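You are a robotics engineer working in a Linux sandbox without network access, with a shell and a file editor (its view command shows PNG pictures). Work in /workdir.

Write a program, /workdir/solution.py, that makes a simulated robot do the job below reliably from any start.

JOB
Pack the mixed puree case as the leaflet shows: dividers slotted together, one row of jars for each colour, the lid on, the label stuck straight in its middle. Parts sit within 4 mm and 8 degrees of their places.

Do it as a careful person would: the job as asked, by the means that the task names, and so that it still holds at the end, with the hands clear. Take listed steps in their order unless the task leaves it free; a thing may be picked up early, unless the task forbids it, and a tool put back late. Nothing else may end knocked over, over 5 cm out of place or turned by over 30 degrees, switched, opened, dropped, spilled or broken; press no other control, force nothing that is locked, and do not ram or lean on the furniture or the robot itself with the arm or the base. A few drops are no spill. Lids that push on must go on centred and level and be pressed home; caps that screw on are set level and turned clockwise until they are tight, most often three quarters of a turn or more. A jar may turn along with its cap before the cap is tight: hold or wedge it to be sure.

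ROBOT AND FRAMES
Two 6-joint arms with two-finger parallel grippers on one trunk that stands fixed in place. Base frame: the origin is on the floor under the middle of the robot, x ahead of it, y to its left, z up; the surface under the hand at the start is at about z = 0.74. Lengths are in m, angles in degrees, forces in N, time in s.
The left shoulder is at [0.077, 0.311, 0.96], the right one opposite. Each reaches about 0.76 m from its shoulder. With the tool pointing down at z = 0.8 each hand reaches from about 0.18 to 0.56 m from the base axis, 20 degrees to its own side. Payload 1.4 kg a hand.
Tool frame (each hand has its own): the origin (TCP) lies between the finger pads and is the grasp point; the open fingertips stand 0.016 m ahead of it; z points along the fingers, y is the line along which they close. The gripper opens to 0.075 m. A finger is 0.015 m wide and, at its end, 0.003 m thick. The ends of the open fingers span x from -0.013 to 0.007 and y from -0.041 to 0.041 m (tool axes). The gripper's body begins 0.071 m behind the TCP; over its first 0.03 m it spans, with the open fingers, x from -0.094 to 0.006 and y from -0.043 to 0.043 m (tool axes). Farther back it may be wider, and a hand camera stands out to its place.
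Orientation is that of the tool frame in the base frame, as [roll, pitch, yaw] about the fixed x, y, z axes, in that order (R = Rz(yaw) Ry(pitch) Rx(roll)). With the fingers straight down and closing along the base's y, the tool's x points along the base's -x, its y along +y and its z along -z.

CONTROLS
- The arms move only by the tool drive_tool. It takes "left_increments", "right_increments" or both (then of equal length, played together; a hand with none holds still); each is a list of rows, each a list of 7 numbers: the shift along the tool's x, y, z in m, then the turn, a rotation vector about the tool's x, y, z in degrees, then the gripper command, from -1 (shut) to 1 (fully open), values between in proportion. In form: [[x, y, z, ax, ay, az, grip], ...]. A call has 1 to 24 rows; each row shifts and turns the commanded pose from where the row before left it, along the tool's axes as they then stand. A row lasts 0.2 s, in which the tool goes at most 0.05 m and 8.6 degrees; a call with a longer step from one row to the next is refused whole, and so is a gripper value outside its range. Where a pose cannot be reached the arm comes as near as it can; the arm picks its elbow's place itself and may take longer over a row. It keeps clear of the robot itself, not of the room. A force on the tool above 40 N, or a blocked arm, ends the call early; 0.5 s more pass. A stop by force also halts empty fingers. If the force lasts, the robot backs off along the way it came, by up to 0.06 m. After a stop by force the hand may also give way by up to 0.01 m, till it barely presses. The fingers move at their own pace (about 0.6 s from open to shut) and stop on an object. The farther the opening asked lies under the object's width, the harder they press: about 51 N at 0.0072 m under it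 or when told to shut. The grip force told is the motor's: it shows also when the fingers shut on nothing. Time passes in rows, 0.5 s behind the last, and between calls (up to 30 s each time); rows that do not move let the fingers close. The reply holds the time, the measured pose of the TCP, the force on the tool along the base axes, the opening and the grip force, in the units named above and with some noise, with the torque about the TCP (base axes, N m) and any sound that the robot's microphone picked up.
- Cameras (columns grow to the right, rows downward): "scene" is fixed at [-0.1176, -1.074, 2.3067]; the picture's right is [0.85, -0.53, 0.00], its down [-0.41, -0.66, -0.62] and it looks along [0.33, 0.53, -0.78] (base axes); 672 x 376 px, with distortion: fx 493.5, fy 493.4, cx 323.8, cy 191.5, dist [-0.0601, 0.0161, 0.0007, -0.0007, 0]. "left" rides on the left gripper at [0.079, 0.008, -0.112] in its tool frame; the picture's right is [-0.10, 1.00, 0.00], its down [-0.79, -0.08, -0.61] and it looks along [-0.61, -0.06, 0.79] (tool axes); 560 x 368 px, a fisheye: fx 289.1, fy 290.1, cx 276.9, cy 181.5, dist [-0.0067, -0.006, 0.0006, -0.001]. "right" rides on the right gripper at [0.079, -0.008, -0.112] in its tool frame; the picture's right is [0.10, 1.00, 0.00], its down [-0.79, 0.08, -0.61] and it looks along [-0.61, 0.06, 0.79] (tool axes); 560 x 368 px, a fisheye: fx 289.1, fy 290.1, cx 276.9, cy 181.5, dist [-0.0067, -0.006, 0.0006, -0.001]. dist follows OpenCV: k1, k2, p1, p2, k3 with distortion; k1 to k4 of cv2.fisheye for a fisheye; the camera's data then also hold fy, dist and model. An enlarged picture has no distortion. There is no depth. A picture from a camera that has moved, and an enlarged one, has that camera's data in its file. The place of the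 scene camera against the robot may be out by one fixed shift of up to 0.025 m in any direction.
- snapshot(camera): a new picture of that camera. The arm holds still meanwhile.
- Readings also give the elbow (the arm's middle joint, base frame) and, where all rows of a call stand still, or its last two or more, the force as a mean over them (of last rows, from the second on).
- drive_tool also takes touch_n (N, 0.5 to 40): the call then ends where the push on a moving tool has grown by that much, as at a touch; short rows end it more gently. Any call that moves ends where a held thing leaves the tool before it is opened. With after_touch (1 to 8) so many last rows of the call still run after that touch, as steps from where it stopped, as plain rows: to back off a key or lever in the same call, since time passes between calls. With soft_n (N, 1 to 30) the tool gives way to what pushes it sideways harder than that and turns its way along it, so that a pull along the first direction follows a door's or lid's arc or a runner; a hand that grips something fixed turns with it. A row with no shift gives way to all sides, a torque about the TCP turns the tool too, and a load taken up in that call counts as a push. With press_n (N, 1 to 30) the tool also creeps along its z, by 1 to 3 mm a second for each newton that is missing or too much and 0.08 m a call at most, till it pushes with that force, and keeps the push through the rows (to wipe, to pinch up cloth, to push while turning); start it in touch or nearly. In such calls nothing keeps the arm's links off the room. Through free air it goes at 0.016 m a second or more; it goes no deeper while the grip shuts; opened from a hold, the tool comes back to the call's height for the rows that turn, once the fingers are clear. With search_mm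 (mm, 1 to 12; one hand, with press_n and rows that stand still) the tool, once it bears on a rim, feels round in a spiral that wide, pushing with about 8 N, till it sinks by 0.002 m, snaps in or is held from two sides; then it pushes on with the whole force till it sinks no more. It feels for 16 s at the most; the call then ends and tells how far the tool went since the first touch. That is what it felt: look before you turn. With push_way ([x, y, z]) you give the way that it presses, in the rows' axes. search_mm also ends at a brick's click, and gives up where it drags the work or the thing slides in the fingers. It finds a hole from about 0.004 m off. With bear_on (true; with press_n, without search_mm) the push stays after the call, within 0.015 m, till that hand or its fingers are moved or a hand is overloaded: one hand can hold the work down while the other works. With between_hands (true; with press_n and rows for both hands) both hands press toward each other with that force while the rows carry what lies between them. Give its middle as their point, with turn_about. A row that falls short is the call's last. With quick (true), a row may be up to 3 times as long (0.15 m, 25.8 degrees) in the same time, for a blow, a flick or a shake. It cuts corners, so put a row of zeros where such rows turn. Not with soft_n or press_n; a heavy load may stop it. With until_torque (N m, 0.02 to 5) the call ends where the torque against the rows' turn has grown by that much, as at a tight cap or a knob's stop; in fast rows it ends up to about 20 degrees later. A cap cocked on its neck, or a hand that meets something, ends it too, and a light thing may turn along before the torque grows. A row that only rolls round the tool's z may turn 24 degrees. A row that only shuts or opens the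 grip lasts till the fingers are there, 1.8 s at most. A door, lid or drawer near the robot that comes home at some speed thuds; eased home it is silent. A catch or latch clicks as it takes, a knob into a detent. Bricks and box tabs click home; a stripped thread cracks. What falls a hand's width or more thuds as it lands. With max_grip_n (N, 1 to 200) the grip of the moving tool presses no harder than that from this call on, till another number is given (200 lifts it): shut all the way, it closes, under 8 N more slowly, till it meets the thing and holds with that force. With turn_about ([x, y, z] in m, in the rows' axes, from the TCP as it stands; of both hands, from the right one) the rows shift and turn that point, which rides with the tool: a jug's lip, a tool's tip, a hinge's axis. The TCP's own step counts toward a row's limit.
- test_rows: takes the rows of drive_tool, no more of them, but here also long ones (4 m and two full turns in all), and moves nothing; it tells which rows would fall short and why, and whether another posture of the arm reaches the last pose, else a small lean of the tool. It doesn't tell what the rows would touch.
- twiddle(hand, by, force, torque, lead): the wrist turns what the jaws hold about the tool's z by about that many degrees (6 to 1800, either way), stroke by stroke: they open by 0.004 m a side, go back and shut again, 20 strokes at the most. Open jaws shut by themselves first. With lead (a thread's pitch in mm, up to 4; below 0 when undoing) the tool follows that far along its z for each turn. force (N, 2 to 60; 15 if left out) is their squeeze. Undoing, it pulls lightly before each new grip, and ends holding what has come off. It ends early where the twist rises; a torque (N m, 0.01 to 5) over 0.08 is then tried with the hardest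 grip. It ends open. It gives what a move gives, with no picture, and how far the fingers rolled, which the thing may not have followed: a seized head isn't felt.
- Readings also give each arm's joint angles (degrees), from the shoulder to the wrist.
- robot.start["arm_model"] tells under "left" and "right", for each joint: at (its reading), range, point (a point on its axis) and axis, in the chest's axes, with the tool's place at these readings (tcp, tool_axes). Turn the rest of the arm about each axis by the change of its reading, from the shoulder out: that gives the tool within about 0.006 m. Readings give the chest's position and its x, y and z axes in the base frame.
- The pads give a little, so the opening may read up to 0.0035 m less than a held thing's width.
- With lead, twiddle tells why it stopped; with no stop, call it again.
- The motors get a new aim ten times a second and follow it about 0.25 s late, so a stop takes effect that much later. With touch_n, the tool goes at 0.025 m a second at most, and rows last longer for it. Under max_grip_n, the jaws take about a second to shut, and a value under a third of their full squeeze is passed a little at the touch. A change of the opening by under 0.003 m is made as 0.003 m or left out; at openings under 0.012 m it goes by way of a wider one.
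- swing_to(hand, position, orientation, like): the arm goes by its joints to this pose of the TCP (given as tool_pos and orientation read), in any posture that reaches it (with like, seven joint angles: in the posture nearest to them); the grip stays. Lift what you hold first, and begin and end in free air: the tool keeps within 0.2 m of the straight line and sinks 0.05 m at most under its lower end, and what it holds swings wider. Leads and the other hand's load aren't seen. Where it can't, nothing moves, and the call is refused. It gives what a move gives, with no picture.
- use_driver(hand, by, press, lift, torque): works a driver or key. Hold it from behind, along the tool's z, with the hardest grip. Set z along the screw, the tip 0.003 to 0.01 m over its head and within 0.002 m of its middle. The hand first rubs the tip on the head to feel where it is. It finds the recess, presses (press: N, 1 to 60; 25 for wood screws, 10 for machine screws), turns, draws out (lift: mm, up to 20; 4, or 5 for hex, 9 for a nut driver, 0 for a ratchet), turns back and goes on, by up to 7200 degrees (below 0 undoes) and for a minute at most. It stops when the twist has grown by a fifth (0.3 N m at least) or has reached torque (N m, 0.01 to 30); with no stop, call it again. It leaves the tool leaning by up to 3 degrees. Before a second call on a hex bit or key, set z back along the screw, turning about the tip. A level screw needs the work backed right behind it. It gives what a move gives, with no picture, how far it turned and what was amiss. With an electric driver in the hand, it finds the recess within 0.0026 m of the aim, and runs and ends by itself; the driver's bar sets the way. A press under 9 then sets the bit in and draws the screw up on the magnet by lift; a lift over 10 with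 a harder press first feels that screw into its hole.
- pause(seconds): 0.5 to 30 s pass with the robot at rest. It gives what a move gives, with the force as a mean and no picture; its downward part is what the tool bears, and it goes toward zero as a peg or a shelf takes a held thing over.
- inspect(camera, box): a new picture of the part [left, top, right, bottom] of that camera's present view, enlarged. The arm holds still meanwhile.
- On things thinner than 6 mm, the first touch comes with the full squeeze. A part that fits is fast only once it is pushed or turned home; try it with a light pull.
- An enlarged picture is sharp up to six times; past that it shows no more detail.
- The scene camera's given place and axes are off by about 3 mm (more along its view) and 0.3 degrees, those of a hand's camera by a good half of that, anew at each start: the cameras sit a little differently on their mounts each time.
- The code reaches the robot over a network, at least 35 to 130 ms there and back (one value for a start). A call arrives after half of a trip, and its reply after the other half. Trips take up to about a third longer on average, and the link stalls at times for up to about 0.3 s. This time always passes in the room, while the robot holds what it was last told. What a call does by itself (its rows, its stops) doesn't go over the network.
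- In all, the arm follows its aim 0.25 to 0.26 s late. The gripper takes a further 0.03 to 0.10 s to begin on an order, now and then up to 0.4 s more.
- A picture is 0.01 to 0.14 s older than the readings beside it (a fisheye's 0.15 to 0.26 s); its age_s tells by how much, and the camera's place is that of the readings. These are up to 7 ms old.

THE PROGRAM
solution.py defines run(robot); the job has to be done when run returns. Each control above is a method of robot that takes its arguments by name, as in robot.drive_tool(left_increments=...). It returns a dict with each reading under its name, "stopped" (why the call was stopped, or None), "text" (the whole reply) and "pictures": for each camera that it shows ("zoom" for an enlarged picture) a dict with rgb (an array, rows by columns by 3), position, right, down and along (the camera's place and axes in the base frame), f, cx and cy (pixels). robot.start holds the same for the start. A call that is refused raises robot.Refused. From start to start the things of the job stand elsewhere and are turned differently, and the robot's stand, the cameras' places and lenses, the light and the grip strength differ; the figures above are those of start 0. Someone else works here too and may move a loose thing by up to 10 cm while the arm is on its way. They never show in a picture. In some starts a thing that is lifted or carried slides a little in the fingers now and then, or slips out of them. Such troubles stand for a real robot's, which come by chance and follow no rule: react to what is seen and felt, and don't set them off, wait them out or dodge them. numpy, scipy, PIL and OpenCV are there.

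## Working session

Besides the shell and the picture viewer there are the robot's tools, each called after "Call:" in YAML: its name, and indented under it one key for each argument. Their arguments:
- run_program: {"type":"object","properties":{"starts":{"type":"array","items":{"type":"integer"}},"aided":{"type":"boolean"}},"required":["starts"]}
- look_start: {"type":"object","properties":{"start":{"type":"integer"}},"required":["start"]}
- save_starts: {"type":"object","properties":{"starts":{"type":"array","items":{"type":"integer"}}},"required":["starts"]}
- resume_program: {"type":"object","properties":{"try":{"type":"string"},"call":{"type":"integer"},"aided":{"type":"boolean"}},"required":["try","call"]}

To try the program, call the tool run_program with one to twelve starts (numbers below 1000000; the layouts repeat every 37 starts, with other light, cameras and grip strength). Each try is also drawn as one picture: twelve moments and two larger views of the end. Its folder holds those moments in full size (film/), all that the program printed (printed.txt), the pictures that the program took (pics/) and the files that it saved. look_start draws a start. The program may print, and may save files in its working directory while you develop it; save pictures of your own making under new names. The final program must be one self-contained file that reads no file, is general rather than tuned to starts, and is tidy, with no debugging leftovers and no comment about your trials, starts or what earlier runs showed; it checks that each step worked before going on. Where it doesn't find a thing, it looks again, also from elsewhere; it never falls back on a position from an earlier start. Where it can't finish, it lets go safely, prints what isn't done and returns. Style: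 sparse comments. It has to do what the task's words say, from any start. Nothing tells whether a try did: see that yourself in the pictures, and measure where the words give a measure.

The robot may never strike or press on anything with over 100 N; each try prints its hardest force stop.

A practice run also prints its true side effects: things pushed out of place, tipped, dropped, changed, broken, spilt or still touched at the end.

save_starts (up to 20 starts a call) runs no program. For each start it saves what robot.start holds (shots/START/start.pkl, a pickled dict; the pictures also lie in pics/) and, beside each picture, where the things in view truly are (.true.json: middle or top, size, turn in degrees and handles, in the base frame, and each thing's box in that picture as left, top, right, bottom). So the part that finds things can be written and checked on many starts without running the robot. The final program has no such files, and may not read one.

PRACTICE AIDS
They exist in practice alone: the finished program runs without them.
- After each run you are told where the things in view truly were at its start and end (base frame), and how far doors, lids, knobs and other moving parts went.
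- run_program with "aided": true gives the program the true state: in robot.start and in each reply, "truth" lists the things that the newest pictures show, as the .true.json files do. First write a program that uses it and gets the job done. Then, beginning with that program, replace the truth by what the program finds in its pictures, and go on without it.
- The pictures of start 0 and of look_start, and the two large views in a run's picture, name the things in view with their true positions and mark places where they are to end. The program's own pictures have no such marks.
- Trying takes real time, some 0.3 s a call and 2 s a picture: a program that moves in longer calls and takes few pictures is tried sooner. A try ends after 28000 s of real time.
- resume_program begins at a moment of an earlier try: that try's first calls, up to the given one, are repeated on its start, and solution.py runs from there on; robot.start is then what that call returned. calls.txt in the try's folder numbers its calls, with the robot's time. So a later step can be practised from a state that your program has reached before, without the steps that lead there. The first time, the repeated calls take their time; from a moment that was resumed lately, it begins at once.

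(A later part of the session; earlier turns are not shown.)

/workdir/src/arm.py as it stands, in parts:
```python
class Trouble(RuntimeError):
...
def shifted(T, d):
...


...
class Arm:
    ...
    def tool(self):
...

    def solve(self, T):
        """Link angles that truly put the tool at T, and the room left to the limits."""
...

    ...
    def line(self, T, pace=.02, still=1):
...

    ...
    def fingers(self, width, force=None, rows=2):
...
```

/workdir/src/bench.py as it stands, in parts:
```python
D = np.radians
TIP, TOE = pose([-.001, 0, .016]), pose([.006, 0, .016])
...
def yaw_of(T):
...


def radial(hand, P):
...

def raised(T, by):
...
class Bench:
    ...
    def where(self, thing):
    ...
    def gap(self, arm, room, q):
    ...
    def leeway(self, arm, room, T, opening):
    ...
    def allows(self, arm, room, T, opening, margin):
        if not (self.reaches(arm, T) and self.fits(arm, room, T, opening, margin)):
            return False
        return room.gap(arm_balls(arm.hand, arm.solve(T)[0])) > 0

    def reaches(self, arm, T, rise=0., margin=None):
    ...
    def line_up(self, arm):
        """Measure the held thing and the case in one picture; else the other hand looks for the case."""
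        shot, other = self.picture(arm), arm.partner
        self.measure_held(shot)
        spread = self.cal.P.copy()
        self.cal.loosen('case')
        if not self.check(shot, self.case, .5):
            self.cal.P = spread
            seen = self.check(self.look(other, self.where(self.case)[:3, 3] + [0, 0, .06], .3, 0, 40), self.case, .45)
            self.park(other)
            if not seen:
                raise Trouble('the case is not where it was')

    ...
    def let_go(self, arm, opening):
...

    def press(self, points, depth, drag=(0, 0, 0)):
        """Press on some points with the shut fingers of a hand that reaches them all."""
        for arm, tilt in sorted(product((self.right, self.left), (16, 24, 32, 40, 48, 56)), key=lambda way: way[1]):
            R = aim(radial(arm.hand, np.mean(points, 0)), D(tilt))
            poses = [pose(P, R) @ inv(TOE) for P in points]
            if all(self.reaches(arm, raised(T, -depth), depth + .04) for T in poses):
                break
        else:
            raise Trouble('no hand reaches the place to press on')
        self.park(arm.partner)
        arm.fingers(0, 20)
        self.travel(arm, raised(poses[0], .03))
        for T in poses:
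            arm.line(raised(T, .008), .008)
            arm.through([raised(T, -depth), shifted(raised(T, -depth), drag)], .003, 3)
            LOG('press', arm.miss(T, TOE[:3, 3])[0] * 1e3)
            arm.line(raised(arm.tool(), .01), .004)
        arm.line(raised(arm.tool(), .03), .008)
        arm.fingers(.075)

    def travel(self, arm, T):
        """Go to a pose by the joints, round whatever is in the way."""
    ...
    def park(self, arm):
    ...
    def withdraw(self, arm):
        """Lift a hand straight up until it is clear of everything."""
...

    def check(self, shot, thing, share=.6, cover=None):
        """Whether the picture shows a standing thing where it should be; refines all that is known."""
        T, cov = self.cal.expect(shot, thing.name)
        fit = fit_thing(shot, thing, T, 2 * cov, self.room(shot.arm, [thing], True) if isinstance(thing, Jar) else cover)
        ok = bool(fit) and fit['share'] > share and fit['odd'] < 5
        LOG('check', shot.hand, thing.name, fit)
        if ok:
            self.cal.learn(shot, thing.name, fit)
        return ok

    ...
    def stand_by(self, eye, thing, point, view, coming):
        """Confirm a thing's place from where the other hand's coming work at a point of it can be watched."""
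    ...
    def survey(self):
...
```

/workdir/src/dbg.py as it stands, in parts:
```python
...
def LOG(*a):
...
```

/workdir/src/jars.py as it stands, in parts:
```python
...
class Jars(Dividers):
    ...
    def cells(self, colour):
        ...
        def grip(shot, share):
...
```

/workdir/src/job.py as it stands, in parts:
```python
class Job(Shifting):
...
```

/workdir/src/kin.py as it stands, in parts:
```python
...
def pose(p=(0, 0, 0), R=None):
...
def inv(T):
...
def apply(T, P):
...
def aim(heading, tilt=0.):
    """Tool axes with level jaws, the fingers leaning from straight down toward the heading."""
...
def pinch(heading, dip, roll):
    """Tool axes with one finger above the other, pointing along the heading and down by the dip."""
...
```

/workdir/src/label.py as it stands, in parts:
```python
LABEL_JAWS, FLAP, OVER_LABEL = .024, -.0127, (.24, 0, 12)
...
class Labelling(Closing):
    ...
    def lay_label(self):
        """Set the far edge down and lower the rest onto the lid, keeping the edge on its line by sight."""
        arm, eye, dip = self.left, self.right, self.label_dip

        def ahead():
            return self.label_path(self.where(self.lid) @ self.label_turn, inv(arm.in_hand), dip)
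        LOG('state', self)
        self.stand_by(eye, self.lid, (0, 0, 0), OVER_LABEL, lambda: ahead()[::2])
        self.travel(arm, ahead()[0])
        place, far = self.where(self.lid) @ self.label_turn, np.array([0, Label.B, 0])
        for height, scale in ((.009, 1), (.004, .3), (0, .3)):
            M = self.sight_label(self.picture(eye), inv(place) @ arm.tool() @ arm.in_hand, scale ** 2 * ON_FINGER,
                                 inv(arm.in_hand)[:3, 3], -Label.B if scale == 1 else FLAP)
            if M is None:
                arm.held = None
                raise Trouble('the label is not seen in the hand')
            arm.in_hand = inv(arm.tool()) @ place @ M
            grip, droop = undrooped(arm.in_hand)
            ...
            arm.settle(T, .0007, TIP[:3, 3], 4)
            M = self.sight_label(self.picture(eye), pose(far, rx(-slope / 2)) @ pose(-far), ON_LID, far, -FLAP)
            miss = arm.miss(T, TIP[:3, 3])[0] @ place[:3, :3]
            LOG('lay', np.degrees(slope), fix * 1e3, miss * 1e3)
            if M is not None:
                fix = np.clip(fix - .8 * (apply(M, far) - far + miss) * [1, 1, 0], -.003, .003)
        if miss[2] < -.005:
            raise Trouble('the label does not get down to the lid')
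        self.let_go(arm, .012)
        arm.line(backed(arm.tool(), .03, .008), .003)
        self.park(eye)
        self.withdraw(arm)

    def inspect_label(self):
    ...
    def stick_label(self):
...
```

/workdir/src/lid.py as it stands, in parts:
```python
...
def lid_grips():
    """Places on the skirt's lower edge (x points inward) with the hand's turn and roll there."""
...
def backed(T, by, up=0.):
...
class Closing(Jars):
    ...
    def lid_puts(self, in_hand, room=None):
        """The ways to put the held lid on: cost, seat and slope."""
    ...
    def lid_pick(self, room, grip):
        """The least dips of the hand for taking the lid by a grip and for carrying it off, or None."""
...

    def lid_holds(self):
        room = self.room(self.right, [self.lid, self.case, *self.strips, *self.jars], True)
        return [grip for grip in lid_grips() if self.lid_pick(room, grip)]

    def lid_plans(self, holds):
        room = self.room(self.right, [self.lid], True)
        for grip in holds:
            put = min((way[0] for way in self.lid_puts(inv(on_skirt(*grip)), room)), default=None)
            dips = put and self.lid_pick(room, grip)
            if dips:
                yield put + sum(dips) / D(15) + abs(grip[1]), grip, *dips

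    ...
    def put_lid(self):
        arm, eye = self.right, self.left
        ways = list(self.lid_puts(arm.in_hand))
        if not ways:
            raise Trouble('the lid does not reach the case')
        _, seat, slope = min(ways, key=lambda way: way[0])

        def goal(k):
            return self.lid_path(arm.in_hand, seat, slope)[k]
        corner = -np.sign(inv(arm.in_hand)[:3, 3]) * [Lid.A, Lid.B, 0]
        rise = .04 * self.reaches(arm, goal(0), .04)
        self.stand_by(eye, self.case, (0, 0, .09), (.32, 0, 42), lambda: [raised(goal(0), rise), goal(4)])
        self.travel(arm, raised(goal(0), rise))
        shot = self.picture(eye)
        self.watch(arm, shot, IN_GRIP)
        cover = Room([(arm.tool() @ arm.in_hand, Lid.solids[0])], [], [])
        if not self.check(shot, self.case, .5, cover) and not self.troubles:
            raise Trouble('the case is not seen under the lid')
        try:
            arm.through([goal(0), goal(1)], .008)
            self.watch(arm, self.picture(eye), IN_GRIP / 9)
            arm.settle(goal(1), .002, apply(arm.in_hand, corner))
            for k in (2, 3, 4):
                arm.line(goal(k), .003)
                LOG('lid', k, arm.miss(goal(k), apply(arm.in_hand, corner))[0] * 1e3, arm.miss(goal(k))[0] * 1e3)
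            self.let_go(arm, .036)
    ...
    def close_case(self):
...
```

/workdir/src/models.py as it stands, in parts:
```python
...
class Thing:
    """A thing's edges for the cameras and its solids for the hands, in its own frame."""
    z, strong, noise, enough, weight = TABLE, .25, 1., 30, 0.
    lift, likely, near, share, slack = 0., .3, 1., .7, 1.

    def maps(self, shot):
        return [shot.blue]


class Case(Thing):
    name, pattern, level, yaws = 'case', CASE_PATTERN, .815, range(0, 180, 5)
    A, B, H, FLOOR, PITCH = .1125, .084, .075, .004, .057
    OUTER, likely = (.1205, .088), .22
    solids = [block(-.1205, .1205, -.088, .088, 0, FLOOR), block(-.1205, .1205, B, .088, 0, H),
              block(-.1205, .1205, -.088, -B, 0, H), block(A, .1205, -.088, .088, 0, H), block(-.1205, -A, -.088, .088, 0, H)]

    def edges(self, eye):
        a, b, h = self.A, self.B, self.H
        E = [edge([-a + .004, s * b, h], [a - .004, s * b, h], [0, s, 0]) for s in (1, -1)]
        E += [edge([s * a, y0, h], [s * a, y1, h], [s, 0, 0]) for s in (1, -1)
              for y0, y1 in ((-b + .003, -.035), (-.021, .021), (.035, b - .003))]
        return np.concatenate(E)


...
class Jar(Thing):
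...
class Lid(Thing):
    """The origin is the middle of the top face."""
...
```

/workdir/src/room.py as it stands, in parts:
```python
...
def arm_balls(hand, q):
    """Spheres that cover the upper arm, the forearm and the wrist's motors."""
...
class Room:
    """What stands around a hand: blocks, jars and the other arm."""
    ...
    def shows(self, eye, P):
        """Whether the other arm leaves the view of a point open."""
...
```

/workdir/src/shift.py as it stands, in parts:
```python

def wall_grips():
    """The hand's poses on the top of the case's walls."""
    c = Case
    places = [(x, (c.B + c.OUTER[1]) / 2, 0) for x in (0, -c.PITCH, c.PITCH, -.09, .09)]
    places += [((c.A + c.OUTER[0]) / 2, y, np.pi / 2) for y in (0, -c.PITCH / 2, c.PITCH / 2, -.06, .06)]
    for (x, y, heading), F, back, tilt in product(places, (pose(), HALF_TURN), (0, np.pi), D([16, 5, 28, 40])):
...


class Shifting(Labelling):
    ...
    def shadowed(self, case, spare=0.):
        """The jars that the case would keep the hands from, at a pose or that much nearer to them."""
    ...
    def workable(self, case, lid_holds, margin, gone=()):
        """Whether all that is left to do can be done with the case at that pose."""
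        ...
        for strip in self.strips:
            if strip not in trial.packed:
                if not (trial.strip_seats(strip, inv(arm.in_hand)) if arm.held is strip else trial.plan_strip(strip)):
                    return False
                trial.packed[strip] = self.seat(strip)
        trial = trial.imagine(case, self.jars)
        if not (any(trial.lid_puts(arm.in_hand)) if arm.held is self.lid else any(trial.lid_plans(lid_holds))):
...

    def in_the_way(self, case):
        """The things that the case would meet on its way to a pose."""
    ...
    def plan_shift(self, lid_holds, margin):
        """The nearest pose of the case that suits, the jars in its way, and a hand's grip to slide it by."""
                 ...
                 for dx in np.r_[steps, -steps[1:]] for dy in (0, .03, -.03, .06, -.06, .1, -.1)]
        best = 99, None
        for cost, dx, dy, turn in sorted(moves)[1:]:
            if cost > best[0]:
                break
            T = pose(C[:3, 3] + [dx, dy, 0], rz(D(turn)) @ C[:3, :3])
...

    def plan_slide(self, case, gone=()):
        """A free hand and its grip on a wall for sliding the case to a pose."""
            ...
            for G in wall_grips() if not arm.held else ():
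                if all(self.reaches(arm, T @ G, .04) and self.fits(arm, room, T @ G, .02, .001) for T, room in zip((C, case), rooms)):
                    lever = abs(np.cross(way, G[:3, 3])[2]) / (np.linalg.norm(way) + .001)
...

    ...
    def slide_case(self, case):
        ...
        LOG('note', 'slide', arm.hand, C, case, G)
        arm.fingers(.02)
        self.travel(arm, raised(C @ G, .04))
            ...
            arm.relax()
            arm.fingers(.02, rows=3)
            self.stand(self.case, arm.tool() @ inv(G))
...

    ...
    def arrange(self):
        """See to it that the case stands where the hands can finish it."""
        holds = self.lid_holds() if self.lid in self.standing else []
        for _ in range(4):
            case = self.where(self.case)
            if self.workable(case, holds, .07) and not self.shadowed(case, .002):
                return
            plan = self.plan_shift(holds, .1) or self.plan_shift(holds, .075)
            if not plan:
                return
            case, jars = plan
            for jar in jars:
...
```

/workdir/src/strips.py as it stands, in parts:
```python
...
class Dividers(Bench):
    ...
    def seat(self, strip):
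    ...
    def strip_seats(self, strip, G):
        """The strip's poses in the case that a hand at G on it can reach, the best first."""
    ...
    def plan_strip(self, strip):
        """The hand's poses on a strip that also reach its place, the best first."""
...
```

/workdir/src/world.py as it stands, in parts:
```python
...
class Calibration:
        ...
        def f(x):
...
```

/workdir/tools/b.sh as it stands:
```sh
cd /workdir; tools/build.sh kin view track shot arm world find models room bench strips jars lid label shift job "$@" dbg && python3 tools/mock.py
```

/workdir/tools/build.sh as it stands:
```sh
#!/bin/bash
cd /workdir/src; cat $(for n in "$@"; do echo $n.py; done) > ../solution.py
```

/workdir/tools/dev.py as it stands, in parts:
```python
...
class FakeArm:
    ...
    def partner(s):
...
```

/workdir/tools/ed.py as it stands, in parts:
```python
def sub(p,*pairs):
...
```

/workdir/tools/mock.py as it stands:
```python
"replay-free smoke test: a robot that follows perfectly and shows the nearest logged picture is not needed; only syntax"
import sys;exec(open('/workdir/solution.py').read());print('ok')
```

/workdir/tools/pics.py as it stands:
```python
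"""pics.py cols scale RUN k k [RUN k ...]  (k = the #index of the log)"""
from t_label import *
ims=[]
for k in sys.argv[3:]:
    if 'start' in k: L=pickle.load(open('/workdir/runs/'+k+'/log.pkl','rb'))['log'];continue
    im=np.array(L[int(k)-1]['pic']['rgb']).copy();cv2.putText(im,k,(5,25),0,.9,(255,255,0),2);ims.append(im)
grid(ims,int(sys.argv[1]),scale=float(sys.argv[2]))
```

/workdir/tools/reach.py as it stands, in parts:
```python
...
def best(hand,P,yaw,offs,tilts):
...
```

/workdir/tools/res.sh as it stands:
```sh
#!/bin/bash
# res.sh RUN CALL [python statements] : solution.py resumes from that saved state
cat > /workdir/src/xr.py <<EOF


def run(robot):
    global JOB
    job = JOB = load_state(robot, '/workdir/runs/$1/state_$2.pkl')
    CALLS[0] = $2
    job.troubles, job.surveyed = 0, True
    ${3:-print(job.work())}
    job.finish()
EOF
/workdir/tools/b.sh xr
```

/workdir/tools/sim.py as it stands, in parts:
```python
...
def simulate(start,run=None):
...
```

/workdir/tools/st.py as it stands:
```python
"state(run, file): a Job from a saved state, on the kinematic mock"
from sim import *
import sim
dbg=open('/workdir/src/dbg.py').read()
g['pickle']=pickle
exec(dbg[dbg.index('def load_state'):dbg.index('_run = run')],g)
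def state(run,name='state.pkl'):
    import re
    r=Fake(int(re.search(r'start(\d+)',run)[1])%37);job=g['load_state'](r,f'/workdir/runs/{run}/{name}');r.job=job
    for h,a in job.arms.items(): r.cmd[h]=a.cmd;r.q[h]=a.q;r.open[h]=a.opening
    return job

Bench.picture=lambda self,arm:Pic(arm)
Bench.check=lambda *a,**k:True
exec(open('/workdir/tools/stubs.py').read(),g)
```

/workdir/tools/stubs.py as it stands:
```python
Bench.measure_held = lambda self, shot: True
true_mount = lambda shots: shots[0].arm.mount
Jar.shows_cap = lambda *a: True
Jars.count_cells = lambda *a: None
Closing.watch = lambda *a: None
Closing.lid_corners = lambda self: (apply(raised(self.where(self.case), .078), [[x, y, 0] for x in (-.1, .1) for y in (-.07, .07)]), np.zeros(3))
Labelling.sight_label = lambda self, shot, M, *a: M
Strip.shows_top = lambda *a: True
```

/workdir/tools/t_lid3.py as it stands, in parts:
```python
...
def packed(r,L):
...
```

```bash
cd /workdir/tools; cat ed.py; cat > e1.py <<'E'
from ed import sub
sub('src/kin.py', "import re\n", "import re\nimport time\n")
sub('src/models.py', "    lift, likely, near, share, slack = 0., .3, 1., .7, 1.\n", "    lift, likely, near, share, least, odd, slack = 0., .3, 1., .7, .6, 5., 1.\n",
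    "    OUTER, likely = (.1205, .088), .22\n", "    OUTER, likely, least, odd = (.1205, .088), .22, .68, 3.3\n")
sub('src/bench.py',
"""    def check(self, shot, thing, share=.6, cover=None):""", """    def check(self, shot, thing, share=None, cover=None):""",
"""fit['share'] > share and fit['odd'] < 5""", """fit['share'] > (share or thing.least) and fit['odd'] < thing.odd""",
"""        if not self.check(shot, self.case, .5):
            self.cal.P = spread""", """        if not self.check(shot, self.case, .6):
            self.cal.P = spread""",
"""        return room.gap(arm_balls(arm.hand, arm.solve(T)[0])) > 0
""", """        return room.gap(arm_balls(arm.hand, arm.solve(T)[0])) > margin
""",
"""            if l < D(63) and min(T[2, 3], eye[2] - .01) > .855 and self.reaches(arm, T) and room.shows(eye, P) \\
                    and self.gap(arm, room, arm.solve(T)[0]) > .022:
""", """            if l < D(63) and min(T[2, 3], eye[2] - .01) > .855 and self.allows(arm, room, T, .075, .022) and room.shows(eye, P):
""",
'''    def press(self, points, depth, drag=(0, 0, 0)):
        """Press on some points with the shut fingers of a hand that reaches them all."""
        for arm, tilt in sorted(product((self.right, self.left), (16, 24, 32, 40, 48, 56)), key=lambda way: way[1]):
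            R = aim(radial(arm.hand, np.mean(points, 0)), D(tilt))
            poses = [pose(P, R) @ inv(TOE) for P in points]
            if all(self.reaches(arm, raised(T, -depth), depth + .04) for T in poses):
                break
        else:
            raise Trouble('no hand reaches the place to press on')
        self.park(arm.partner)
        arm.fingers(0, 20)
        self.travel(arm, raised(poses[0], .03))
        for T in poses:
            arm.line(raised(T, .008), .008)
''', '''    def touches(self, arms, points, depth):
        """The ways in which a hand reaches some points with its fingertips, the steepest first."""
        for turn, tilt, arm in product((0, 30, -30), (16, 24, 32, 40, 48, 56), arms):
            R = aim(radial(arm.hand, np.mean(points, 0)) + D(turn), D(tilt))
            poses = [pose(P, R) @ inv(TOE) for P in points]
            if all(self.reaches(arm, raised(T, -depth), depth + .04) for T in poses):
                yield arm, poses

    def press(self, points, depth, drag=(0, 0, 0)):
        """Press on some points with shut fingers."""
        arm, poses = next(self.touches((self.right, self.left), points, depth), (None, None))
        if arm is None:
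            raise Trouble('no hand reaches the place to press on')
        self.park(arm.partner)
        arm.fingers(0, 20)
        self.travel(arm, raised(poses[0], .03))
        for T in poses:
            arm.line(raised(T, .008), .008)
''')
sub('src/label.py',
"""        self.let_go(arm, .012)
        arm.line(backed(arm.tool(), .03, .008), .003)
        self.park(eye)
        self.withdraw(arm)
""", """        self.release_label(apply(place, [0, .022, 0]))

    def release_label(self, P):
        \"\"\"Draw the fingers from under the label while the other hand pins it at P.\"\"\"
        arm, pin = self.left, self.right
        arm.held = None
        room = self.room(pin, [self.lid, self.case, *self.packed])
        T = next((T for _, (T,) in self.touches([pin], [P], .006) if self.allows(pin, room, T, 0, .002)), None)
        LOG('note', 'pin', T)
        if T is not None:
            pin.fingers(0, 20)
            self.travel(pin, raised(T, .03))
            pin.line(raised(T, .008), .008)
            pin.line(raised(T, -.006), .003, 3)
        self.let_go(arm, .012)
        arm.line(backed(arm.tool(), .03, .008), .003)
        pin.line(raised(pin.tool(), .03), .004)
        self.park(pin)
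        self.withdraw(arm)
""")
sub('src/lid.py',
"""    def lid_holds(self):
        room = self.room(self.right, [self.lid, self.case, *self.strips, *self.jars], True)
        return [grip for grip in lid_grips() if self.lid_pick(room, grip)]
""", """    def lid_holds(self):
        \"\"\"The grips that the lid allows where it lies, each with its skew, which may turn the lid in the pinch.\"\"\"
        room = self.room(self.right, [self.lid, self.case, *self.strips, *self.jars], True)
        return [(grip, np.sin(dips[0]) * np.sin(abs(grip[1]))) for grip in lid_grips() if (dips := self.lid_pick(room, grip))]
""",
"""        for grip in holds:
""", """        for grip, skew in holds:
""",
"""put + sum(dips) / D(15) + abs(grip[1]), grip""", """put + sum(dips) / D(15) + abs(grip[1]) + 10 * skew, grip""",
"""        ways = list(self.lid_puts(arm.in_hand))
""", """        tight = copy(self)
        tight.margin = .001
        ways = list(self.lid_puts(arm.in_hand)) or list(tight.lid_puts(arm.in_hand))
""",
"""        cover = Room([(arm.tool() @ arm.in_hand, Lid.solids[0])], [], [])
        if not self.check(shot, self.case, .5, cover) and not self.troubles:
""", """        rim, cover = Case(), Room([(arm.tool() @ arm.in_hand, Lid.solids[0])], [], [])
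        rim.enough = 14
        if not self.check(shot, rim, .5, cover) and not self.troubles:
""")
sub('src/shift.py',
"""            if strip not in trial.packed:
                if not (trial.strip_seats(strip, inv(arm.in_hand)) if arm.held is strip else trial.plan_strip(strip)):
                    return False
                trial.packed[strip] = self.seat(strip)
""", """            if strip in self.rack.strips and not trial.plan_strip(strip):
                return False
            if arm.held is strip and not trial.strip_seats(strip, inv(arm.in_hand)):
                return False
            trial.packed[strip] = self.seat(strip)
""",
"""        best = 99, None
        for cost, dx, dy, turn in sorted(moves)[1:]:
            if cost > best[0]:
""", """        best, deadline = (99, None), time.process_time() + 90
        for cost, dx, dy, turn in sorted(moves)[1:]:
            if cost > best[0] or time.process_time() > deadline:
""",
"""        for _ in range(4):
            case = self.where(self.case)
            if self.workable(case, holds, .07) and not self.shadowed(case, .002):
                return
            plan = self.plan_shift(holds, .1) or self.plan_shift(holds, .075)
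            if not plan:
                return
""", """        square = [hold for hold in holds if hold[1] < .16]
        for _ in range(4):
            case = self.where(self.case)
            for choice in [square] * (0 < len(square) < len(holds)) + [holds]:
                if self.workable(case, choice, .07) and not self.shadowed(case, .002):
                    return
                if plan := self.plan_shift(choice, .1) or self.plan_shift(choice, .075):
                    break
            else:
                return
""")
E
python3 e1.py && cd .. && tools/b.sh x3 && cd tools && cat > t_tmp.py <<'E'
from st import *
job=state('049_start10','state_769.pkl')
t=time.time();print(job.plan_shift([],.1),time.time()-t);print(job.where(job.case))
E
timeout 200 python3 t_tmp.py; cd ..; export OMP_NUM_THREADS=1 OPENBLAS_NUM_THREADS=1; (timeout 400 python3 tools/sim.py 4 6 10 > /tmp/s1.txt 2>&1 &) ; timeout 400 python3 tools/sim.py 14 7 9 > /tmp/s2.txt 2>&1; sleep 5; cat /tmp/s1.txt /tmp/s2.txt | cut -c1-300
```

```text
def sub(p,*pairs):
    p='/workdir/'+p;s=open(p).read()
    for a,b in zip(pairs[::2],pairs[1::2]):
        assert s.count(a)==1,(p,a,s.count(a))
        s=s.replace(a,b)
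    open(p,'w').write(s)
ok
None 25.31686782836914
[[-0.  -1.   0.   0.5]
 [ 1.  -0.   0.  -0.2]
 [ 0.   0.   1.   0.7]
 [ 0.   0.   0.   1. ]]
4 [414. -53.] 96 ok | calls 743 pics 139 detours 0 drops [0, 0, 0, 3, 0, 0, 0, 0, 0, 0, 6, 9] slide left [30.  0.] 0 cleared 0 64s
6 [443. -78.] 96 ok | calls 741 pics 139 detours 0 drops [0, 0, 0, 0, 0, 0, 0, 0, 0, 0, 9, 0] slide right [0. 0.] -15 cleared 0 63s
10 [ 464. -208.] 93 ok | calls 731 pics 139 detours 0 drops [0, 0, 0, 12, 0, 0, 0, 0, 0, 0, 12, 9] slide right [0. 0.] 8 cleared 0 43s
Not done: label. Gave up because there is no free way for the arm.
14 [402. -55.] 92 ok | calls 680 pics 135 detours 0 drops [0, 0, 0, 6, 0, 0, 0, 0, 0, 0, 6, 12] there is no free way for the arm there is no free way for the arm there is no free way for the arm there is no free way for the arm there is no free way for the arm there is no free way for the arm there 
7 [349. -61.] 3 ok | calls 718 pics 135 detours 0 drops [0, 0, 0, 0, 0, 0, 0, 0, 0, 0, 6, 3] cleared 0 53s
9 [446. -75.] 180 ok | calls 721 pics 135 detours 0 drops [0, 0, 3, 6, 0, 0, 0, 0, 0, 0, 0, 9] cleared 0 45s
```

```bash
cd /workdir/tools; cat > t_tmp.py <<'E'
from st import *
job=state('049_start10','state_769.pkl')
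C=job.where(job.case)
for dx,dy in ((.015,0),(.03,0),(.044,0),(.03,.03),(0,.03),(0,.06),(.06,.06)):
    T=shifted(C,[dx,dy,0])
    print(dx,dy,[t.name for t in job.in_the_way(T)],job.workable(T,[],.075),job.plan_slide(T) is not None)
arm=job.left;room=job.room(arm,(),True)
r=[(job.reaches(arm,C@G,.04),round(job.leeway(arm,room,C@G,.02),4),round(job.leeway(arm,room,C@G,.014),4)) for G in wall_grips()]
print(sorted([x for x in r if x[0]],key=lambda x:-x[1])[:8])
E
timeout 200 python3 t_tmp.py; cd ..; timeout 300 python3 tools/sim.py -v 14 > /tmp/v.txt; grep -n -E "note" /tmp/v.txt | cut -c1-200 | head -20
```

```text
0.015 0 [] False False
0.03 0 [] False False
0.044 0 [] False False
0.03 0.03 [] True False
0 0.03 [] True False
0 0.06 [] True False
0.06 0.06 [] True False
[(True, np.float64(-0.0001), np.float64(0.0021)), (True, np.float64(-0.0009), np.float64(0.0006)), (True, np.float64(-0.0012), np.float64(0.0001)), (True, np.float64(-0.0012), np.float64(0.0001)), (True, np.float64(-0.0026), np.float64(-0.0005)), (True, np.float64(-0.0026), np.float64(-0.0005)), (True, np.float64(-0.0034), np.float64(-0.0005)), (True, np.float64(-0.0036), np.float64(-0.0007))]
27:   note slide right [[-0.  -1.   0.   0.4]
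1007:   note lid plan [[ 1.  -0.2  0.   0.4]
1050:   note label plan [[-0.1  1.   0.   0.6]
1076:   note trouble there is no free way for the arm
1082:   note trouble there is no free way for the arm
1088:   note trouble there is no free way for the arm
1094:   note trouble there is no free way for the arm
1100:   note trouble there is no free way for the arm
1106:   note trouble there is no free way for the arm
1112:   note trouble there is no free way for the arm
```

```bash
cd /workdir; sed -n '1050,1080p' /tmp/v.txt | cut -c1-160; cd tools; cat > t_tmp.py <<'E'
from sim import *
import sim
old=Job.attempt
def att(self,step):
    try: step()
    except Trouble:
        print(' > '.join(f'{f.name}' for f in traceback.extract_tb(sys.exc_info()[2])))
        import cloudpickle
    return None
def run(robot,L):
    job=Job(robot);job.survey();job.arrange()
    print(job.where(job.case)[:3,3]*1e3,np.degrees(yaw_of(job.where(job.case))))
    for t in job.strips: job.packed[t]=job.seat(t)
    job.rack.strips=[]
    for c in Jar.HUES:
        for j,cell in zip([j for j in job.jars if j.colour==c],job.cells(c)): job.packed[j]=cell;job.standing.remove(j)
    job.close_case()
    try: job.stick_label()
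    except Trouble:
        print(' > '.join(f'{f.name}' for f in traceback.extract_tb(sys.exc_info()[2])))
        tb=sys.exc_info()[2]
        while tb.tb_next: tb=tb.tb_next
        v=tb.tb_frame.f_locals;arm=v['arm'];print(arm.hand,v['need'],v['widest'],v['A'][:3,3]*1e3,v['T'][:3,3]*1e3,np.degrees(v['a']),np.degrees(v['b']),arm.partner.tool()[:3,3]*1e3,np.degrees(arm.partner.q))
        print([round(job.gap(arm,v['room'],q)*1e3) for q in v['best']])
simulate(14,run)
E
timeout 300 python3 t_tmp.py
```

```text
   note label plan [[-0.1  1.   0.   0.6]
 [-1.  -0.1  0.   0.4]
 [ 0.   0.   1.   0.8]
 [ 0.   0.   0.   1. ]] 1 [-8. 90. 29.]
   text []
   text []
   text []
   text []
   text []
   text []
   text []
   peel 0.006 [0. 0. 0.]
   text []
   peel 0.012 [0. 0. 0.]
   text []
   peel 0.018 [-0.2 -0.  -0.1]
   text []
   peel 0.025 [-0.2 -0.  -0.1]
   text []
   peel 0.032 [0. 0. 0.]
   text []
   peel 0.04 [0.2 0.  0.2]
   text []
   state <Job object at 0x7f87b67056a0>
   text []
   text []
   note trouble there is no free way for the arm
   state <Job object at 0x7f87b67056a0>
   text []
   state <Job object at 0x7f87b67056a0>
   text []
[446.4 -54.9 740. ] 115.97982917470486
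run > stick_label > lay_label > travel
left 0.019125380292860164 -0.05558092673131222 [542.7 338.2 879. ] [429.6 -90.7 878.2] [  8.7  24.9 136.7 -45.6  63.4 -88.9] [-62.8  65.9  46.2  49.7 149.6 -16.5] [423.5 -34.  924.6] [ 34.7  42.2  57.3  75.1  81.1 -61.9]
[11, -2, -13, -28, -23, -27, -29, -31, -36, -41, -43, -39, -32, -19, -55, -54, -56, -26, 1, 21]
14 [402. -55.] 92 ok | calls 89 pics 32 detours 0 drops [] slide right [44.  0.] 23 cleared 0 27s
```

```bash
cd /workdir/tools; cat > e1.py <<'E'
from ed import sub
sub('src/label.py',
"""        self.stand_by(eye, self.lid, (0, 0, 0), OVER_LABEL, lambda: ahead()[::2])
        self.travel(arm, ahead()[0])
""", """        self.park(eye)
        self.travel(arm, ahead()[0])
        self.stand_by(eye, self.lid, (0, 0, 0), OVER_LABEL, lambda: ahead()[::2])
        arm.line(ahead()[0], .008)
""")
s=open('/workdir/src/shift.py').read()
s=s.replace("T @ G, .02, .001)","T @ G, WALL_JAWS, .001)").replace("arm.fingers(.02)","arm.fingers(WALL_JAWS)").replace("arm.fingers(.02, rows=3)","arm.fingers(WALL_JAWS, rows=3)").replace("\n\ndef wall_grips","\n\nWALL_JAWS = .016\n\n\ndef wall_grips")
open('/workdir/src/shift.py','w').write(s)
E
python3 e1.py && cd .. && tools/b.sh x3; grep -n WALL_JAWS src/shift.py | cut -c1-120; export OMP_NUM_THREADS=1 OPENBLAS_NUM_THREADS=1; (timeout 400 python3 tools/sim.py 0 13 > /tmp/s1.txt 2>&1 &) ; timeout 400 python3 tools/sim.py 14 16 > /tmp/s2.txt 2>&1; sleep 5; cat /tmp/s1.txt /tmp/s2.txt | cut -c1-300; ls runs/049_start11 | grep state | sort -t_ -k2 -n | tail -4; tools/res.sh 049_start11 937 >/dev/null 2>&1; grep "state" runs/049_start11/log.txt | tail -3
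```

```text
ok
3:WALL_JAWS = .016
106:                if all(self.reaches(arm, T @ G, .04) and self.fits(arm, room, T @ G, WALL_JAWS, .001) for T, room in
143:        arm.fingers(WALL_JAWS)
159:            arm.fingers(WALL_JAWS, rows=3)
0 [488. -68.] 91 ok | calls 719 pics 135 detours 0 drops [0, 0, 0, 3, 0, 0, 0, 0, 0, 0, 6, 9] cleared 0 52s
13 [ 581. -188.] 83 ok | calls 767 pics 155 detours 2 drops [0, 0, 0, 9, 0, 0, 0, 0, 0, 3, 9, 12] slide right [0. 0.] -15 slide right [15.  0.] 0 cleared 0 40s
14 [402. -55.] 92 ok | calls 732 pics 139 detours 0 drops [0, 0, 0, 6, 0, 0, 0, 0, 0, 0, 6, 12] slide right [44.  0.] 23 cleared 0 64s
16 [ 499. -131.] 94 ok | calls 734 pics 139 detours 0 drops [0, 0, 0, 9, 0, 0, 0, 0, 0, 0, 6, 9] slide right [0. 0.] -8 cleared 0 46s
state_806.pkl
state_854.pkl
state_918.pkl
state_938.pkl
#123/854 state 2
#132/918 state 1
#135/938 state 1
```

```bash
cd /workdir; tools/b.sh x3
```

```text
ok
```

Call:
run_program:
  starts: [14,10,17,19]
  aided: true

```text
start 14: the program ran to its end; ended at 2280 s after 1338 calls; force stops 0; side effects: none; picture: runs/050_start14/film.png
truly, at the start (base frame, m): puree case middle [0.401, -0.051, 0.777], turned -88.0 degrees; long divider strip middle [0.24, -0.299, 0.772], turned -100.0 degrees; long divider strip middle [0.269, -0.304, 0.772], turned -100.0 degrees; short divider strip middle [0.299, -0.309, 0.773], turned -100.0 degrees; short divider strip middle [0.328, -0.315, 0.773], turned -100.0 degrees; short divider strip middle [0.358, -0.32, 0.773], turned -100.0 degrees; puree jar middle [0.432, 0.235, 0.774], turned -135.0 degrees; puree jar middle [0.337, 0.394, 0.774], turned -156.0 degrees; puree jar middle [0.287, 0.53, 0.774], turned -69.0 degrees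; puree jar middle [0.248, -0.021, 0.774], turned 36.0 degrees; puree jar middle [0.393, 0.506, 0.774], turned 81.0 degrees; puree jar middle [0.605, 0.104, 0.774], turned -173.0 degrees; puree jar middle [0.342, 0.314, 0.774], turned 10.0 degrees; puree jar middle [0.272, 0.166, 0.774], turned -146.0 degrees; puree jar middle [0.447, 0.347, 0.774], turned 121.0 degrees; puree jar middle [0.487, 0.491, 0.774], turned 0.0 degrees
truly, at the end (base frame, m): puree case middle [0.416, -0.052, 0.777], turned -97.0 degrees; short divider strip middle [0.409, -0.109, 0.769], turned 173.0 degrees; short divider strip middle [0.416, -0.053, 0.769], turned 172.0 degrees; short divider strip middle [0.423, 0.004, 0.769], turned 173.0 degrees; puree jar middle [0.357, -0.072, 0.778], turned -148.0 degrees; puree jar middle [0.365, -0.016, 0.778], turned 161.0 degrees; puree jar middle [0.349, -0.13, 0.778], turned -161.0 degrees; puree jar middle [0.37, 0.041, 0.778], turned 108.0 degrees; case lid middle [0.454, -0.055, 0.813], turned -97.0 degrees; case label middle [0.584, 0.359, 0.815], turned -98.0 degrees; strip holder middle [0.303, -0.31, 0.752], turned -101.0 degrees; lid rest middle [0.52, -0.357, 0.767], turned -79.0 degrees; nozzle cap middle [0.352, 0.675, 0.749], turned -55.0 degrees; label feeder middle [0.629, 0.353, 0.777], turned -98.0 degrees
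Not done: lid, label. Gave up because the lid does not go home.

start 10: the program ran to its end; ended at 1468 s after 978 calls; force stops 0; side effects: none; picture: runs/050_start10/film.png
truly, at the start (base frame, m): puree case middle [0.467, -0.206, 0.777], turned -86.0 degrees; long divider strip middle [0.312, -0.507, 0.772], turned -88.0 degrees; long divider strip middle [0.342, -0.505, 0.772], turned -88.0 degrees; short divider strip middle [0.372, -0.504, 0.773], turned -88.0 degrees; short divider strip middle [0.402, -0.503, 0.773], turned -88.0 degrees; short divider strip middle [0.432, -0.502, 0.773], turned -88.0 degrees; puree jar middle [0.521, 0.223, 0.774], turned 87.0 degrees; puree jar middle [0.472, 0.025, 0.774], turned 53.0 degrees; puree jar middle [0.404, 0.147, 0.774], turned 16.0 degrees; puree jar middle [0.652, -0.031, 0.774], turned 97.0 degrees; puree jar middle [0.286, 0.358, 0.774], turned 160.0 degrees; puree jar middle [0.636, -0.178, 0.774], turned -7.0 degrees; puree jar middle [0.519, 0.304, 0.774], turned 12.0 degrees; puree jar middle [0.313, -0.216, 0.774], turned 9.0 degrees; puree jar middle [0.437, 0.403, 0.774], turned -128.0 degrees; puree jar middle [0.354, 0.232, 0.774], turned -43.0 degrees
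truly, at the end (base frame, m): puree case middle [0.466, -0.21, 0.777], turned -79.0 degrees; case lid middle [0.466, -0.211, 0.804], turned -79.0 degrees; case label middle [0.466, -0.21, 0.818], turned -79.0 degrees; strip holder middle [0.373, -0.504, 0.752], turned -87.0 degrees; nozzle cap middle [0.332, 0.565, 0.749], turned -95.0 degrees; nozzle cap middle [0.402, 0.525, 0.749], turned -55.0 degrees; nozzle cap middle [0.402, 0.61, 0.749], turned -75.0 degrees; nozzle cap middle [0.332, 0.65, 0.749], turned -115.0 degrees; lid rest middle [0.584, -0.491, 0.767], turned -94.0 degrees

start 17: the program ran to its end; ended at 1204 s after 672 calls; force stops 0; side effects: none; picture: runs/050_start17/film.png
truly, at the start (base frame, m): puree case middle [0.452, -0.128, 0.777], turned -92.0 degrees; long divider strip middle [0.349, -0.405, 0.772], turned -90.0 degrees; long divider strip middle [0.379, -0.405, 0.772], turned -90.0 degrees; short divider strip middle [0.409, -0.405, 0.773], turned -90.0 degrees; short divider strip middle [0.439, -0.405, 0.773], turned -90.0 degrees; short divider strip middle [0.469, -0.405, 0.773], turned -90.0 degrees; puree jar middle [0.373, 0.402, 0.774], turned -24.0 degrees; puree jar middle [0.593, 0.196, 0.774], turned 162.0 degrees; puree jar middle [0.493, 0.168, 0.774], turned 66.0 degrees; puree jar middle [0.655, -0.227, 0.774], turned 132.0 degrees; puree jar middle [0.454, 0.425, 0.774], turned -77.0 degrees; puree jar middle [0.66, -0.008, 0.774], turned 6.0 degrees; puree jar middle [0.65, 0.111, 0.774], turned -72.0 degrees; puree jar middle [0.338, 0.047, 0.774], turned 143.0 degrees; puree jar middle [0.495, 0.282, 0.774], turned 68.0 degrees; puree jar middle [0.362, 0.171, 0.774],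 turned -59.0 degrees
truly, at the end (base frame, m): puree case middle [0.457, -0.13, 0.777], turned -107.0 degrees; long divider strip middle [0.484, -0.137, 0.771], turned 73.0 degrees; long divider strip middle [0.43, -0.122, 0.771], turned 73.0 degrees; short divider strip middle [0.44, -0.184, 0.769], turned -16.0 degrees; short divider strip middle [0.457, -0.13, 0.769], turned -14.0 degrees; short divider strip middle [0.474, -0.075, 0.769], turned -15.0 degrees; puree jar middle [0.373, 0.402, 0.774], turned -24.0 degrees; puree jar middle [0.593, 0.196, 0.774], turned 162.0 degrees; puree jar middle [0.493, 0.168, 0.774], turned 66.0 degrees; puree jar middle [0.655, -0.227, 0.774], turned 132.0 degrees; puree jar middle [0.454, 0.425, 0.774], turned -77.0 degrees; puree jar middle [0.66, -0.008, 0.774], turned 6.0 degrees; puree jar middle [0.65, 0.111, 0.774], turned -72.0 degrees; puree jar middle [0.338, 0.047, 0.774], turned 143.0 degrees; puree jar middle [0.519, -0.116, 0.778], turned 28.0 degrees; puree jar middle [0.536, -0.064, 0.778], turned -89.0 degrees
Not done: purple jar 4, green jar 1, green jar 2, green jar 3, green jar 4, orange jar 1, orange jar 2, orange jar 3, orange jar 4, lid, label. Gave up because a purple jar is not to be seen.

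start 19: the program ran to its end; ended at 1726 s after 1080 calls; force stops 0; side effects: none; picture: runs/050_start19/film.png
truly, at the start (base frame, m): puree case middle [0.505, -0.121, 0.777], turned 177.0 degrees; long divider strip middle [0.287, -0.369, 0.772], turned -95.0 degrees; long divider strip middle [0.317, -0.372, 0.772], turned -95.0 degrees; short divider strip middle [0.346, -0.375, 0.773], turned -95.0 degrees; short divider strip middle [0.376, -0.377, 0.773], turned -95.0 degrees; short divider strip middle [0.406, -0.38, 0.773], turned -95.0 degrees; puree jar middle [0.412, 0.294, 0.774], turned -167.0 degrees; puree jar middle [0.502, 0.328, 0.774], turned 103.0 degrees; puree jar middle [0.313, -0.135, 0.774], turned -41.0 degrees; puree jar middle [0.312, -0.012, 0.774], turned 101.0 degrees; puree jar middle [0.322, 0.301, 0.774], turned -143.0 degrees; puree jar middle [0.392, 0.496, 0.774], turned 44.0 degrees; puree jar middle [0.615, 0.398, 0.774], turned 95.0 degrees; puree jar middle [0.31, 0.137, 0.774], turned 5.0 degrees; puree jar middle [0.394, 0.399, 0.774], turned 150.0 degrees; puree jar middle [0.511, 0.156, 0.774], turned -169.0 degrees
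truly, at the end (base frame, m): puree case middle [0.492, -0.121, 0.777], turned 178.0 degrees; case lid middle [0.491, -0.12, 0.804], turned -2.0 degrees; case label middle [0.492, -0.12, 0.818], turned 178.0 degrees; strip holder middle [0.348, -0.375, 0.752], turned -95.0 degrees; nozzle cap middle [0.402, 0.625, 0.749], turned -55.0 degrees; nozzle cap middle [0.332, 0.665, 0.749], turned -95.0 degrees; lid rest middle [0.574, -0.402, 0.767], turned -105.0 degrees; nozzle cap middle [0.402, 0.71, 0.749], turned -75.0 degrees; nozzle cap middle [0.332, 0.75, 0.749], turned -115.0 degrees
```

```bash
cd /workdir; for s in 14 10 17 19; do echo == $s; grep -E " (note|stopped|clear|laid) " runs/050_start$s/log.txt | cut -c1-170 | head -22; done
```

```text
== 14
#19/45 note slide left (0.4022 -0.0534 0.7400|[ 0.  0. 92.]) (0.4170 -0.0542 0.7400|[ 0.  0. 84.]) (0.0111 0.0860 0.0736|[180.  40.  -0.])
#87/601 note lost green jar 1 stopped in row 7 (left hand): the held thing left the tool; the commanded pose is now the measured one
#87/601 stopped left the green jar 1 slipped out
#87/601 note trouble the green jar 1 slipped out
#139/908 note trouble there is no way to take the lid to the case
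#155/949 note lid plan (0.4495 -0.4806 0.7693|[ 0.  0. 11.]) [-15. -90.  30.  18.]
#156/961 note trouble the lid does not reach the case
#159/969 note slide left (0.4137 -0.0534 0.7400|[ 0.  0. 83.]) (0.4281 -0.0540 0.7400|[ 0.   0.  83.1]) (0.0024 0.0860 0.0779|[180.   5.  -0.])
#163/990 note slide left (0.4137 -0.0535 0.7400|[ 0.   0.  83.1]) (0.4280 -0.0539 0.7400|[ 0.   0.  83.1]) (0.0024 0.0860 0.0779|[180.   5.  -0.])
#167/1009 note slide left (0.4141 -0.0530 0.7400|[ 0.   0.  83.1]) (0.4286 -0.0538 0.7400|[ 0.   0.  83.1]) (0.0024 0.0860 0.0779|[180.   5.  -0.])
#171/1029 note slide left (0.4147 -0.0525 0.7400|[ 0.   0.  83.3]) (0.4287 -0.0536 0.7400|[ 0.   0.  83.2]) (0.0024 0.0860 0.0779|[180.   5.  -0.])
#174/1046 note trouble the lid does not reach the case
#177/1054 note slide left (0.4146 -0.0526 0.7400|[ 0.   0.  83.1]) (0.4293 -0.0533 0.7400|[ 0.   0.  83.1]) (0.0024 0.0860 0.0779|[180.   5.  -0.])
#181/1073 note slide left (0.4148 -0.0529 0.7400|[ 0.   0.  83.2]) (0.4293 -0.0536 0.7400|[ 0.   0.  83.2]) (0.0024 0.0860 0.0779|[180.   5.  -0.])
#185/1093 note slide left (0.4155 -0.0529 0.7400|[ 0.   0.  83.2]) (0.4296 -0.0536 0.7400|[ 0.   0.  83.1]) (0.0024 0.0860 0.0779|[180.   5.  -0.])
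#197/1184 note trouble the lid does not go home
#202/1235 note trouble the lid does not go home
#207/1286 note trouble the lid does not go home
#212/1337 note trouble the lid does not go home
== 10
#19/45 note slide right (0.4641 -0.2092 0.7400|[ 0.   0.  93.1]) (0.4644 -0.2081 0.7400|[  0.    0.  101.3]) (0.0846 0.0860 0.0771|[180.  16. 180.])
#121/778 note lid plan (0.4779 -0.5924 0.7699|[ 0.   0.  -4.1]) [30. 90. 12. 12.]
#130/841 note label plan (0.6165 0.2106 0.8159|[  0.    0.  -83.1]) -1 [-24.  90.  29.]
#140/903 note pin (0.4845 -0.2090 0.8345|[-180.   16. -138.])
#141/922 laid (-0.0013 0.0002 0.0007|[ 0.9  0.1 -0.5])
#142/977 laid (-0.0013 0.0001 0.0007|[ 0.9  0.2 -0.4])
== 17
#19/45 note slide right (0.4465 -0.1291 0.7400|[ 0.  0. 88.]) (0.4469 -0.1311 0.7400|[ 0.  0. 72.]) (-0.0054 0.0860 0.0771|[180.  16. 180.])
#69/418 note lost purple jar 3 stopped in row 9 (right hand): the held thing left the tool; the commanded pose is now the measured one
#69/418 stopped right the purple jar 3 slipped out
#69/418 note trouble the purple jar 3 slipped out
#83/454 note trouble a purple jar is not to be seen
#97/488 note trouble a purple jar is not to be seen
#117/534 note trouble a purple jar is not to be seen
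#137/580 note trouble a purple jar is not to be seen
#157/626 note trouble a purple jar is not to be seen
#177/672 note trouble a purple jar is not to be seen
== 19
#19/45 note slide right (0.5027 -0.1239 0.7400|[  0.   0. 177.]) (0.4872 -0.1227 0.7400|[  0.    0.  177.1]) (0.1165 0.0084 0.0757|[180.  28.  90.])
#115/777 note trouble the orange jar 3 is not where it was
#137/860 note lid plan (0.5070 -0.2792 0.7698|[  0.    0.  -14.4]) [-15.  90.  42.  18.]
#137/862 stopped right a pose is out of reach
#137/862 note trouble a pose is out of reach
#153/907 note lid plan (0.5068 -0.2792 0.7699|[  0.    0.  -14.4]) [-15.  90.  42.  18.]
#161/953 note label plan (0.5841 0.2775 0.8161|[  0.    0.  -81.4]) -1 [  8. -90.  29.]
#171/1011 note pin (0.4874 -0.1452 0.8344|[-180.    16.  -160.1])
#172/1024 laid (-0.0005 0.0002 0.0006|[-0.6  0.8  0.7])
#173/1079 laid (-0.0007 0.0002 0.0006|[-0.6  0.8  0.8])
```

```bash
cd /workdir; sed -n '/^#66\//,/^#70\//p' runs/050_start17/log.txt | cut -c1-200 | grep -E "direct|detour|width|lost"; sed -n '/^#155\//,/^#198\//p' runs/050_start14/log.txt | cut -c1-170 | grep -vE "check|state|spot|slide|press" | head -60
```

```text
#68/415 width 0.0438
#69/418 note lost purple jar 3 stopped in row 9 (right hand): the held thing left the tool; the commanded pose is now the measured one
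#155/949 note lid plan (0.4495 -0.4806 0.7693|[ 0.  0. 11.]) [-15. -90.  30.  18.]
#156/958 pinched 0.0403 0.04215
#156/961 note trouble the lid does not reach the case
#160/978 slid 0.0035 [13.4  0.4 -0.5]
#160/979 slid [11.7  0.3 -0.3]
#164/997 slid 0.0038 [12.9 -1.   2.4]
#164/998 slid [10.6 -1.2  2.7]
#168/1017 slid 0.0041 [12.7 -3.3  3. ]
#168/1018 slid [10.9 -3.1  3. ]
#172/1036 slid 0.0038 [12.5 -1.4  1.7]
#172/1037 slid [10.4 -1.4  1.9]
#174/1046 note trouble the lid does not reach the case
#178/1061 slid 0.0035 [12.6 -0.5 -0.3]
#178/1062 slid [11.1 -0.2 -0.3]
#182/1081 slid 0.0035 [12.3 -1.5  0. ]
#182/1082 slid [11.  -1.4  0.1]
#186/1099 slid 0.0038 [12.2 -1.1  2.1]
#186/1100 slid [11.2 -0.9  2. ]
#190/1115 watch lid n117/126 odd1.5 d[-3.8 -4.4 -1.6] [ 2.1  0.3 -3.1]
#191/1117 watch lid n145/171 odd0.7 d[-0.1  0.9 -0.8] [0.1 0.1 0.1]
#191/1121 lid 2 [ 0.2 -2.5 -5. ] [ 0.4 -0.5  2.7]
#191/1122 lid 3 [ 0.9 -0.  -6. ] [1.1 1.8 1.1]
#191/1123 lid 4 [-1.3 -3.1 -3.9] [-0.9 -2.3  0.1]
#192/1135 lid on n71/158 odd3.3 d[ -0.5 -16.    3.1] [ 1.4 -0.6 -0.6]
#193/1137 lid on n132/132 odd3.4 d[ 1.8 11.4  2.9] [ 8.1  0.5 -0.8]
#193/1137 corners [ 0.  19.8 -1.9 17.9] [-11.1   3.2   0. ]
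#194/1147 lid on n156/156 odd2.9 d[1.7 7.9 3.1] [8.2 0.6 0. ]
#194/1147 corners [ 0.1 20.1 -1.9 18.1] [-7.6  2.8  0. ]
#195/1157 lid on n156/156 odd2.7 d[2.6 5.1 2.3] [8.4 0.5 0.7]
#195/1157 corners [-1.1 19.2 -2.7 17.7] [-4.7  3.2  0. ]
#196/1167 lid on n157/157 odd2.7 d[2.8 4.5 2.4] [8.3 0.5 0.7]
#196/1167 corners [-0.9 19.3 -2.4 17.7] [-4.1  3.3  0. ]
#197/1177 lid on n157/157 odd2.7 d[2.8 4.7 2.6] [8.4 0.5 0.6]
#197/1177 corners [-0.8 19.7 -2.5 17.9] [-4.2  3.4  0. ]
#197/1184 note trouble the lid does not go home
#198/1188 lid on n157/157 odd2.5 d[1.4 2.8 2.3] [8.2 0.6 0.6]
```

```bash
cd /workdir/tools; python3 pics.py 3 1 050_start17 69 70 73 050_start14 190 191 192
```

```text
(no output)
```

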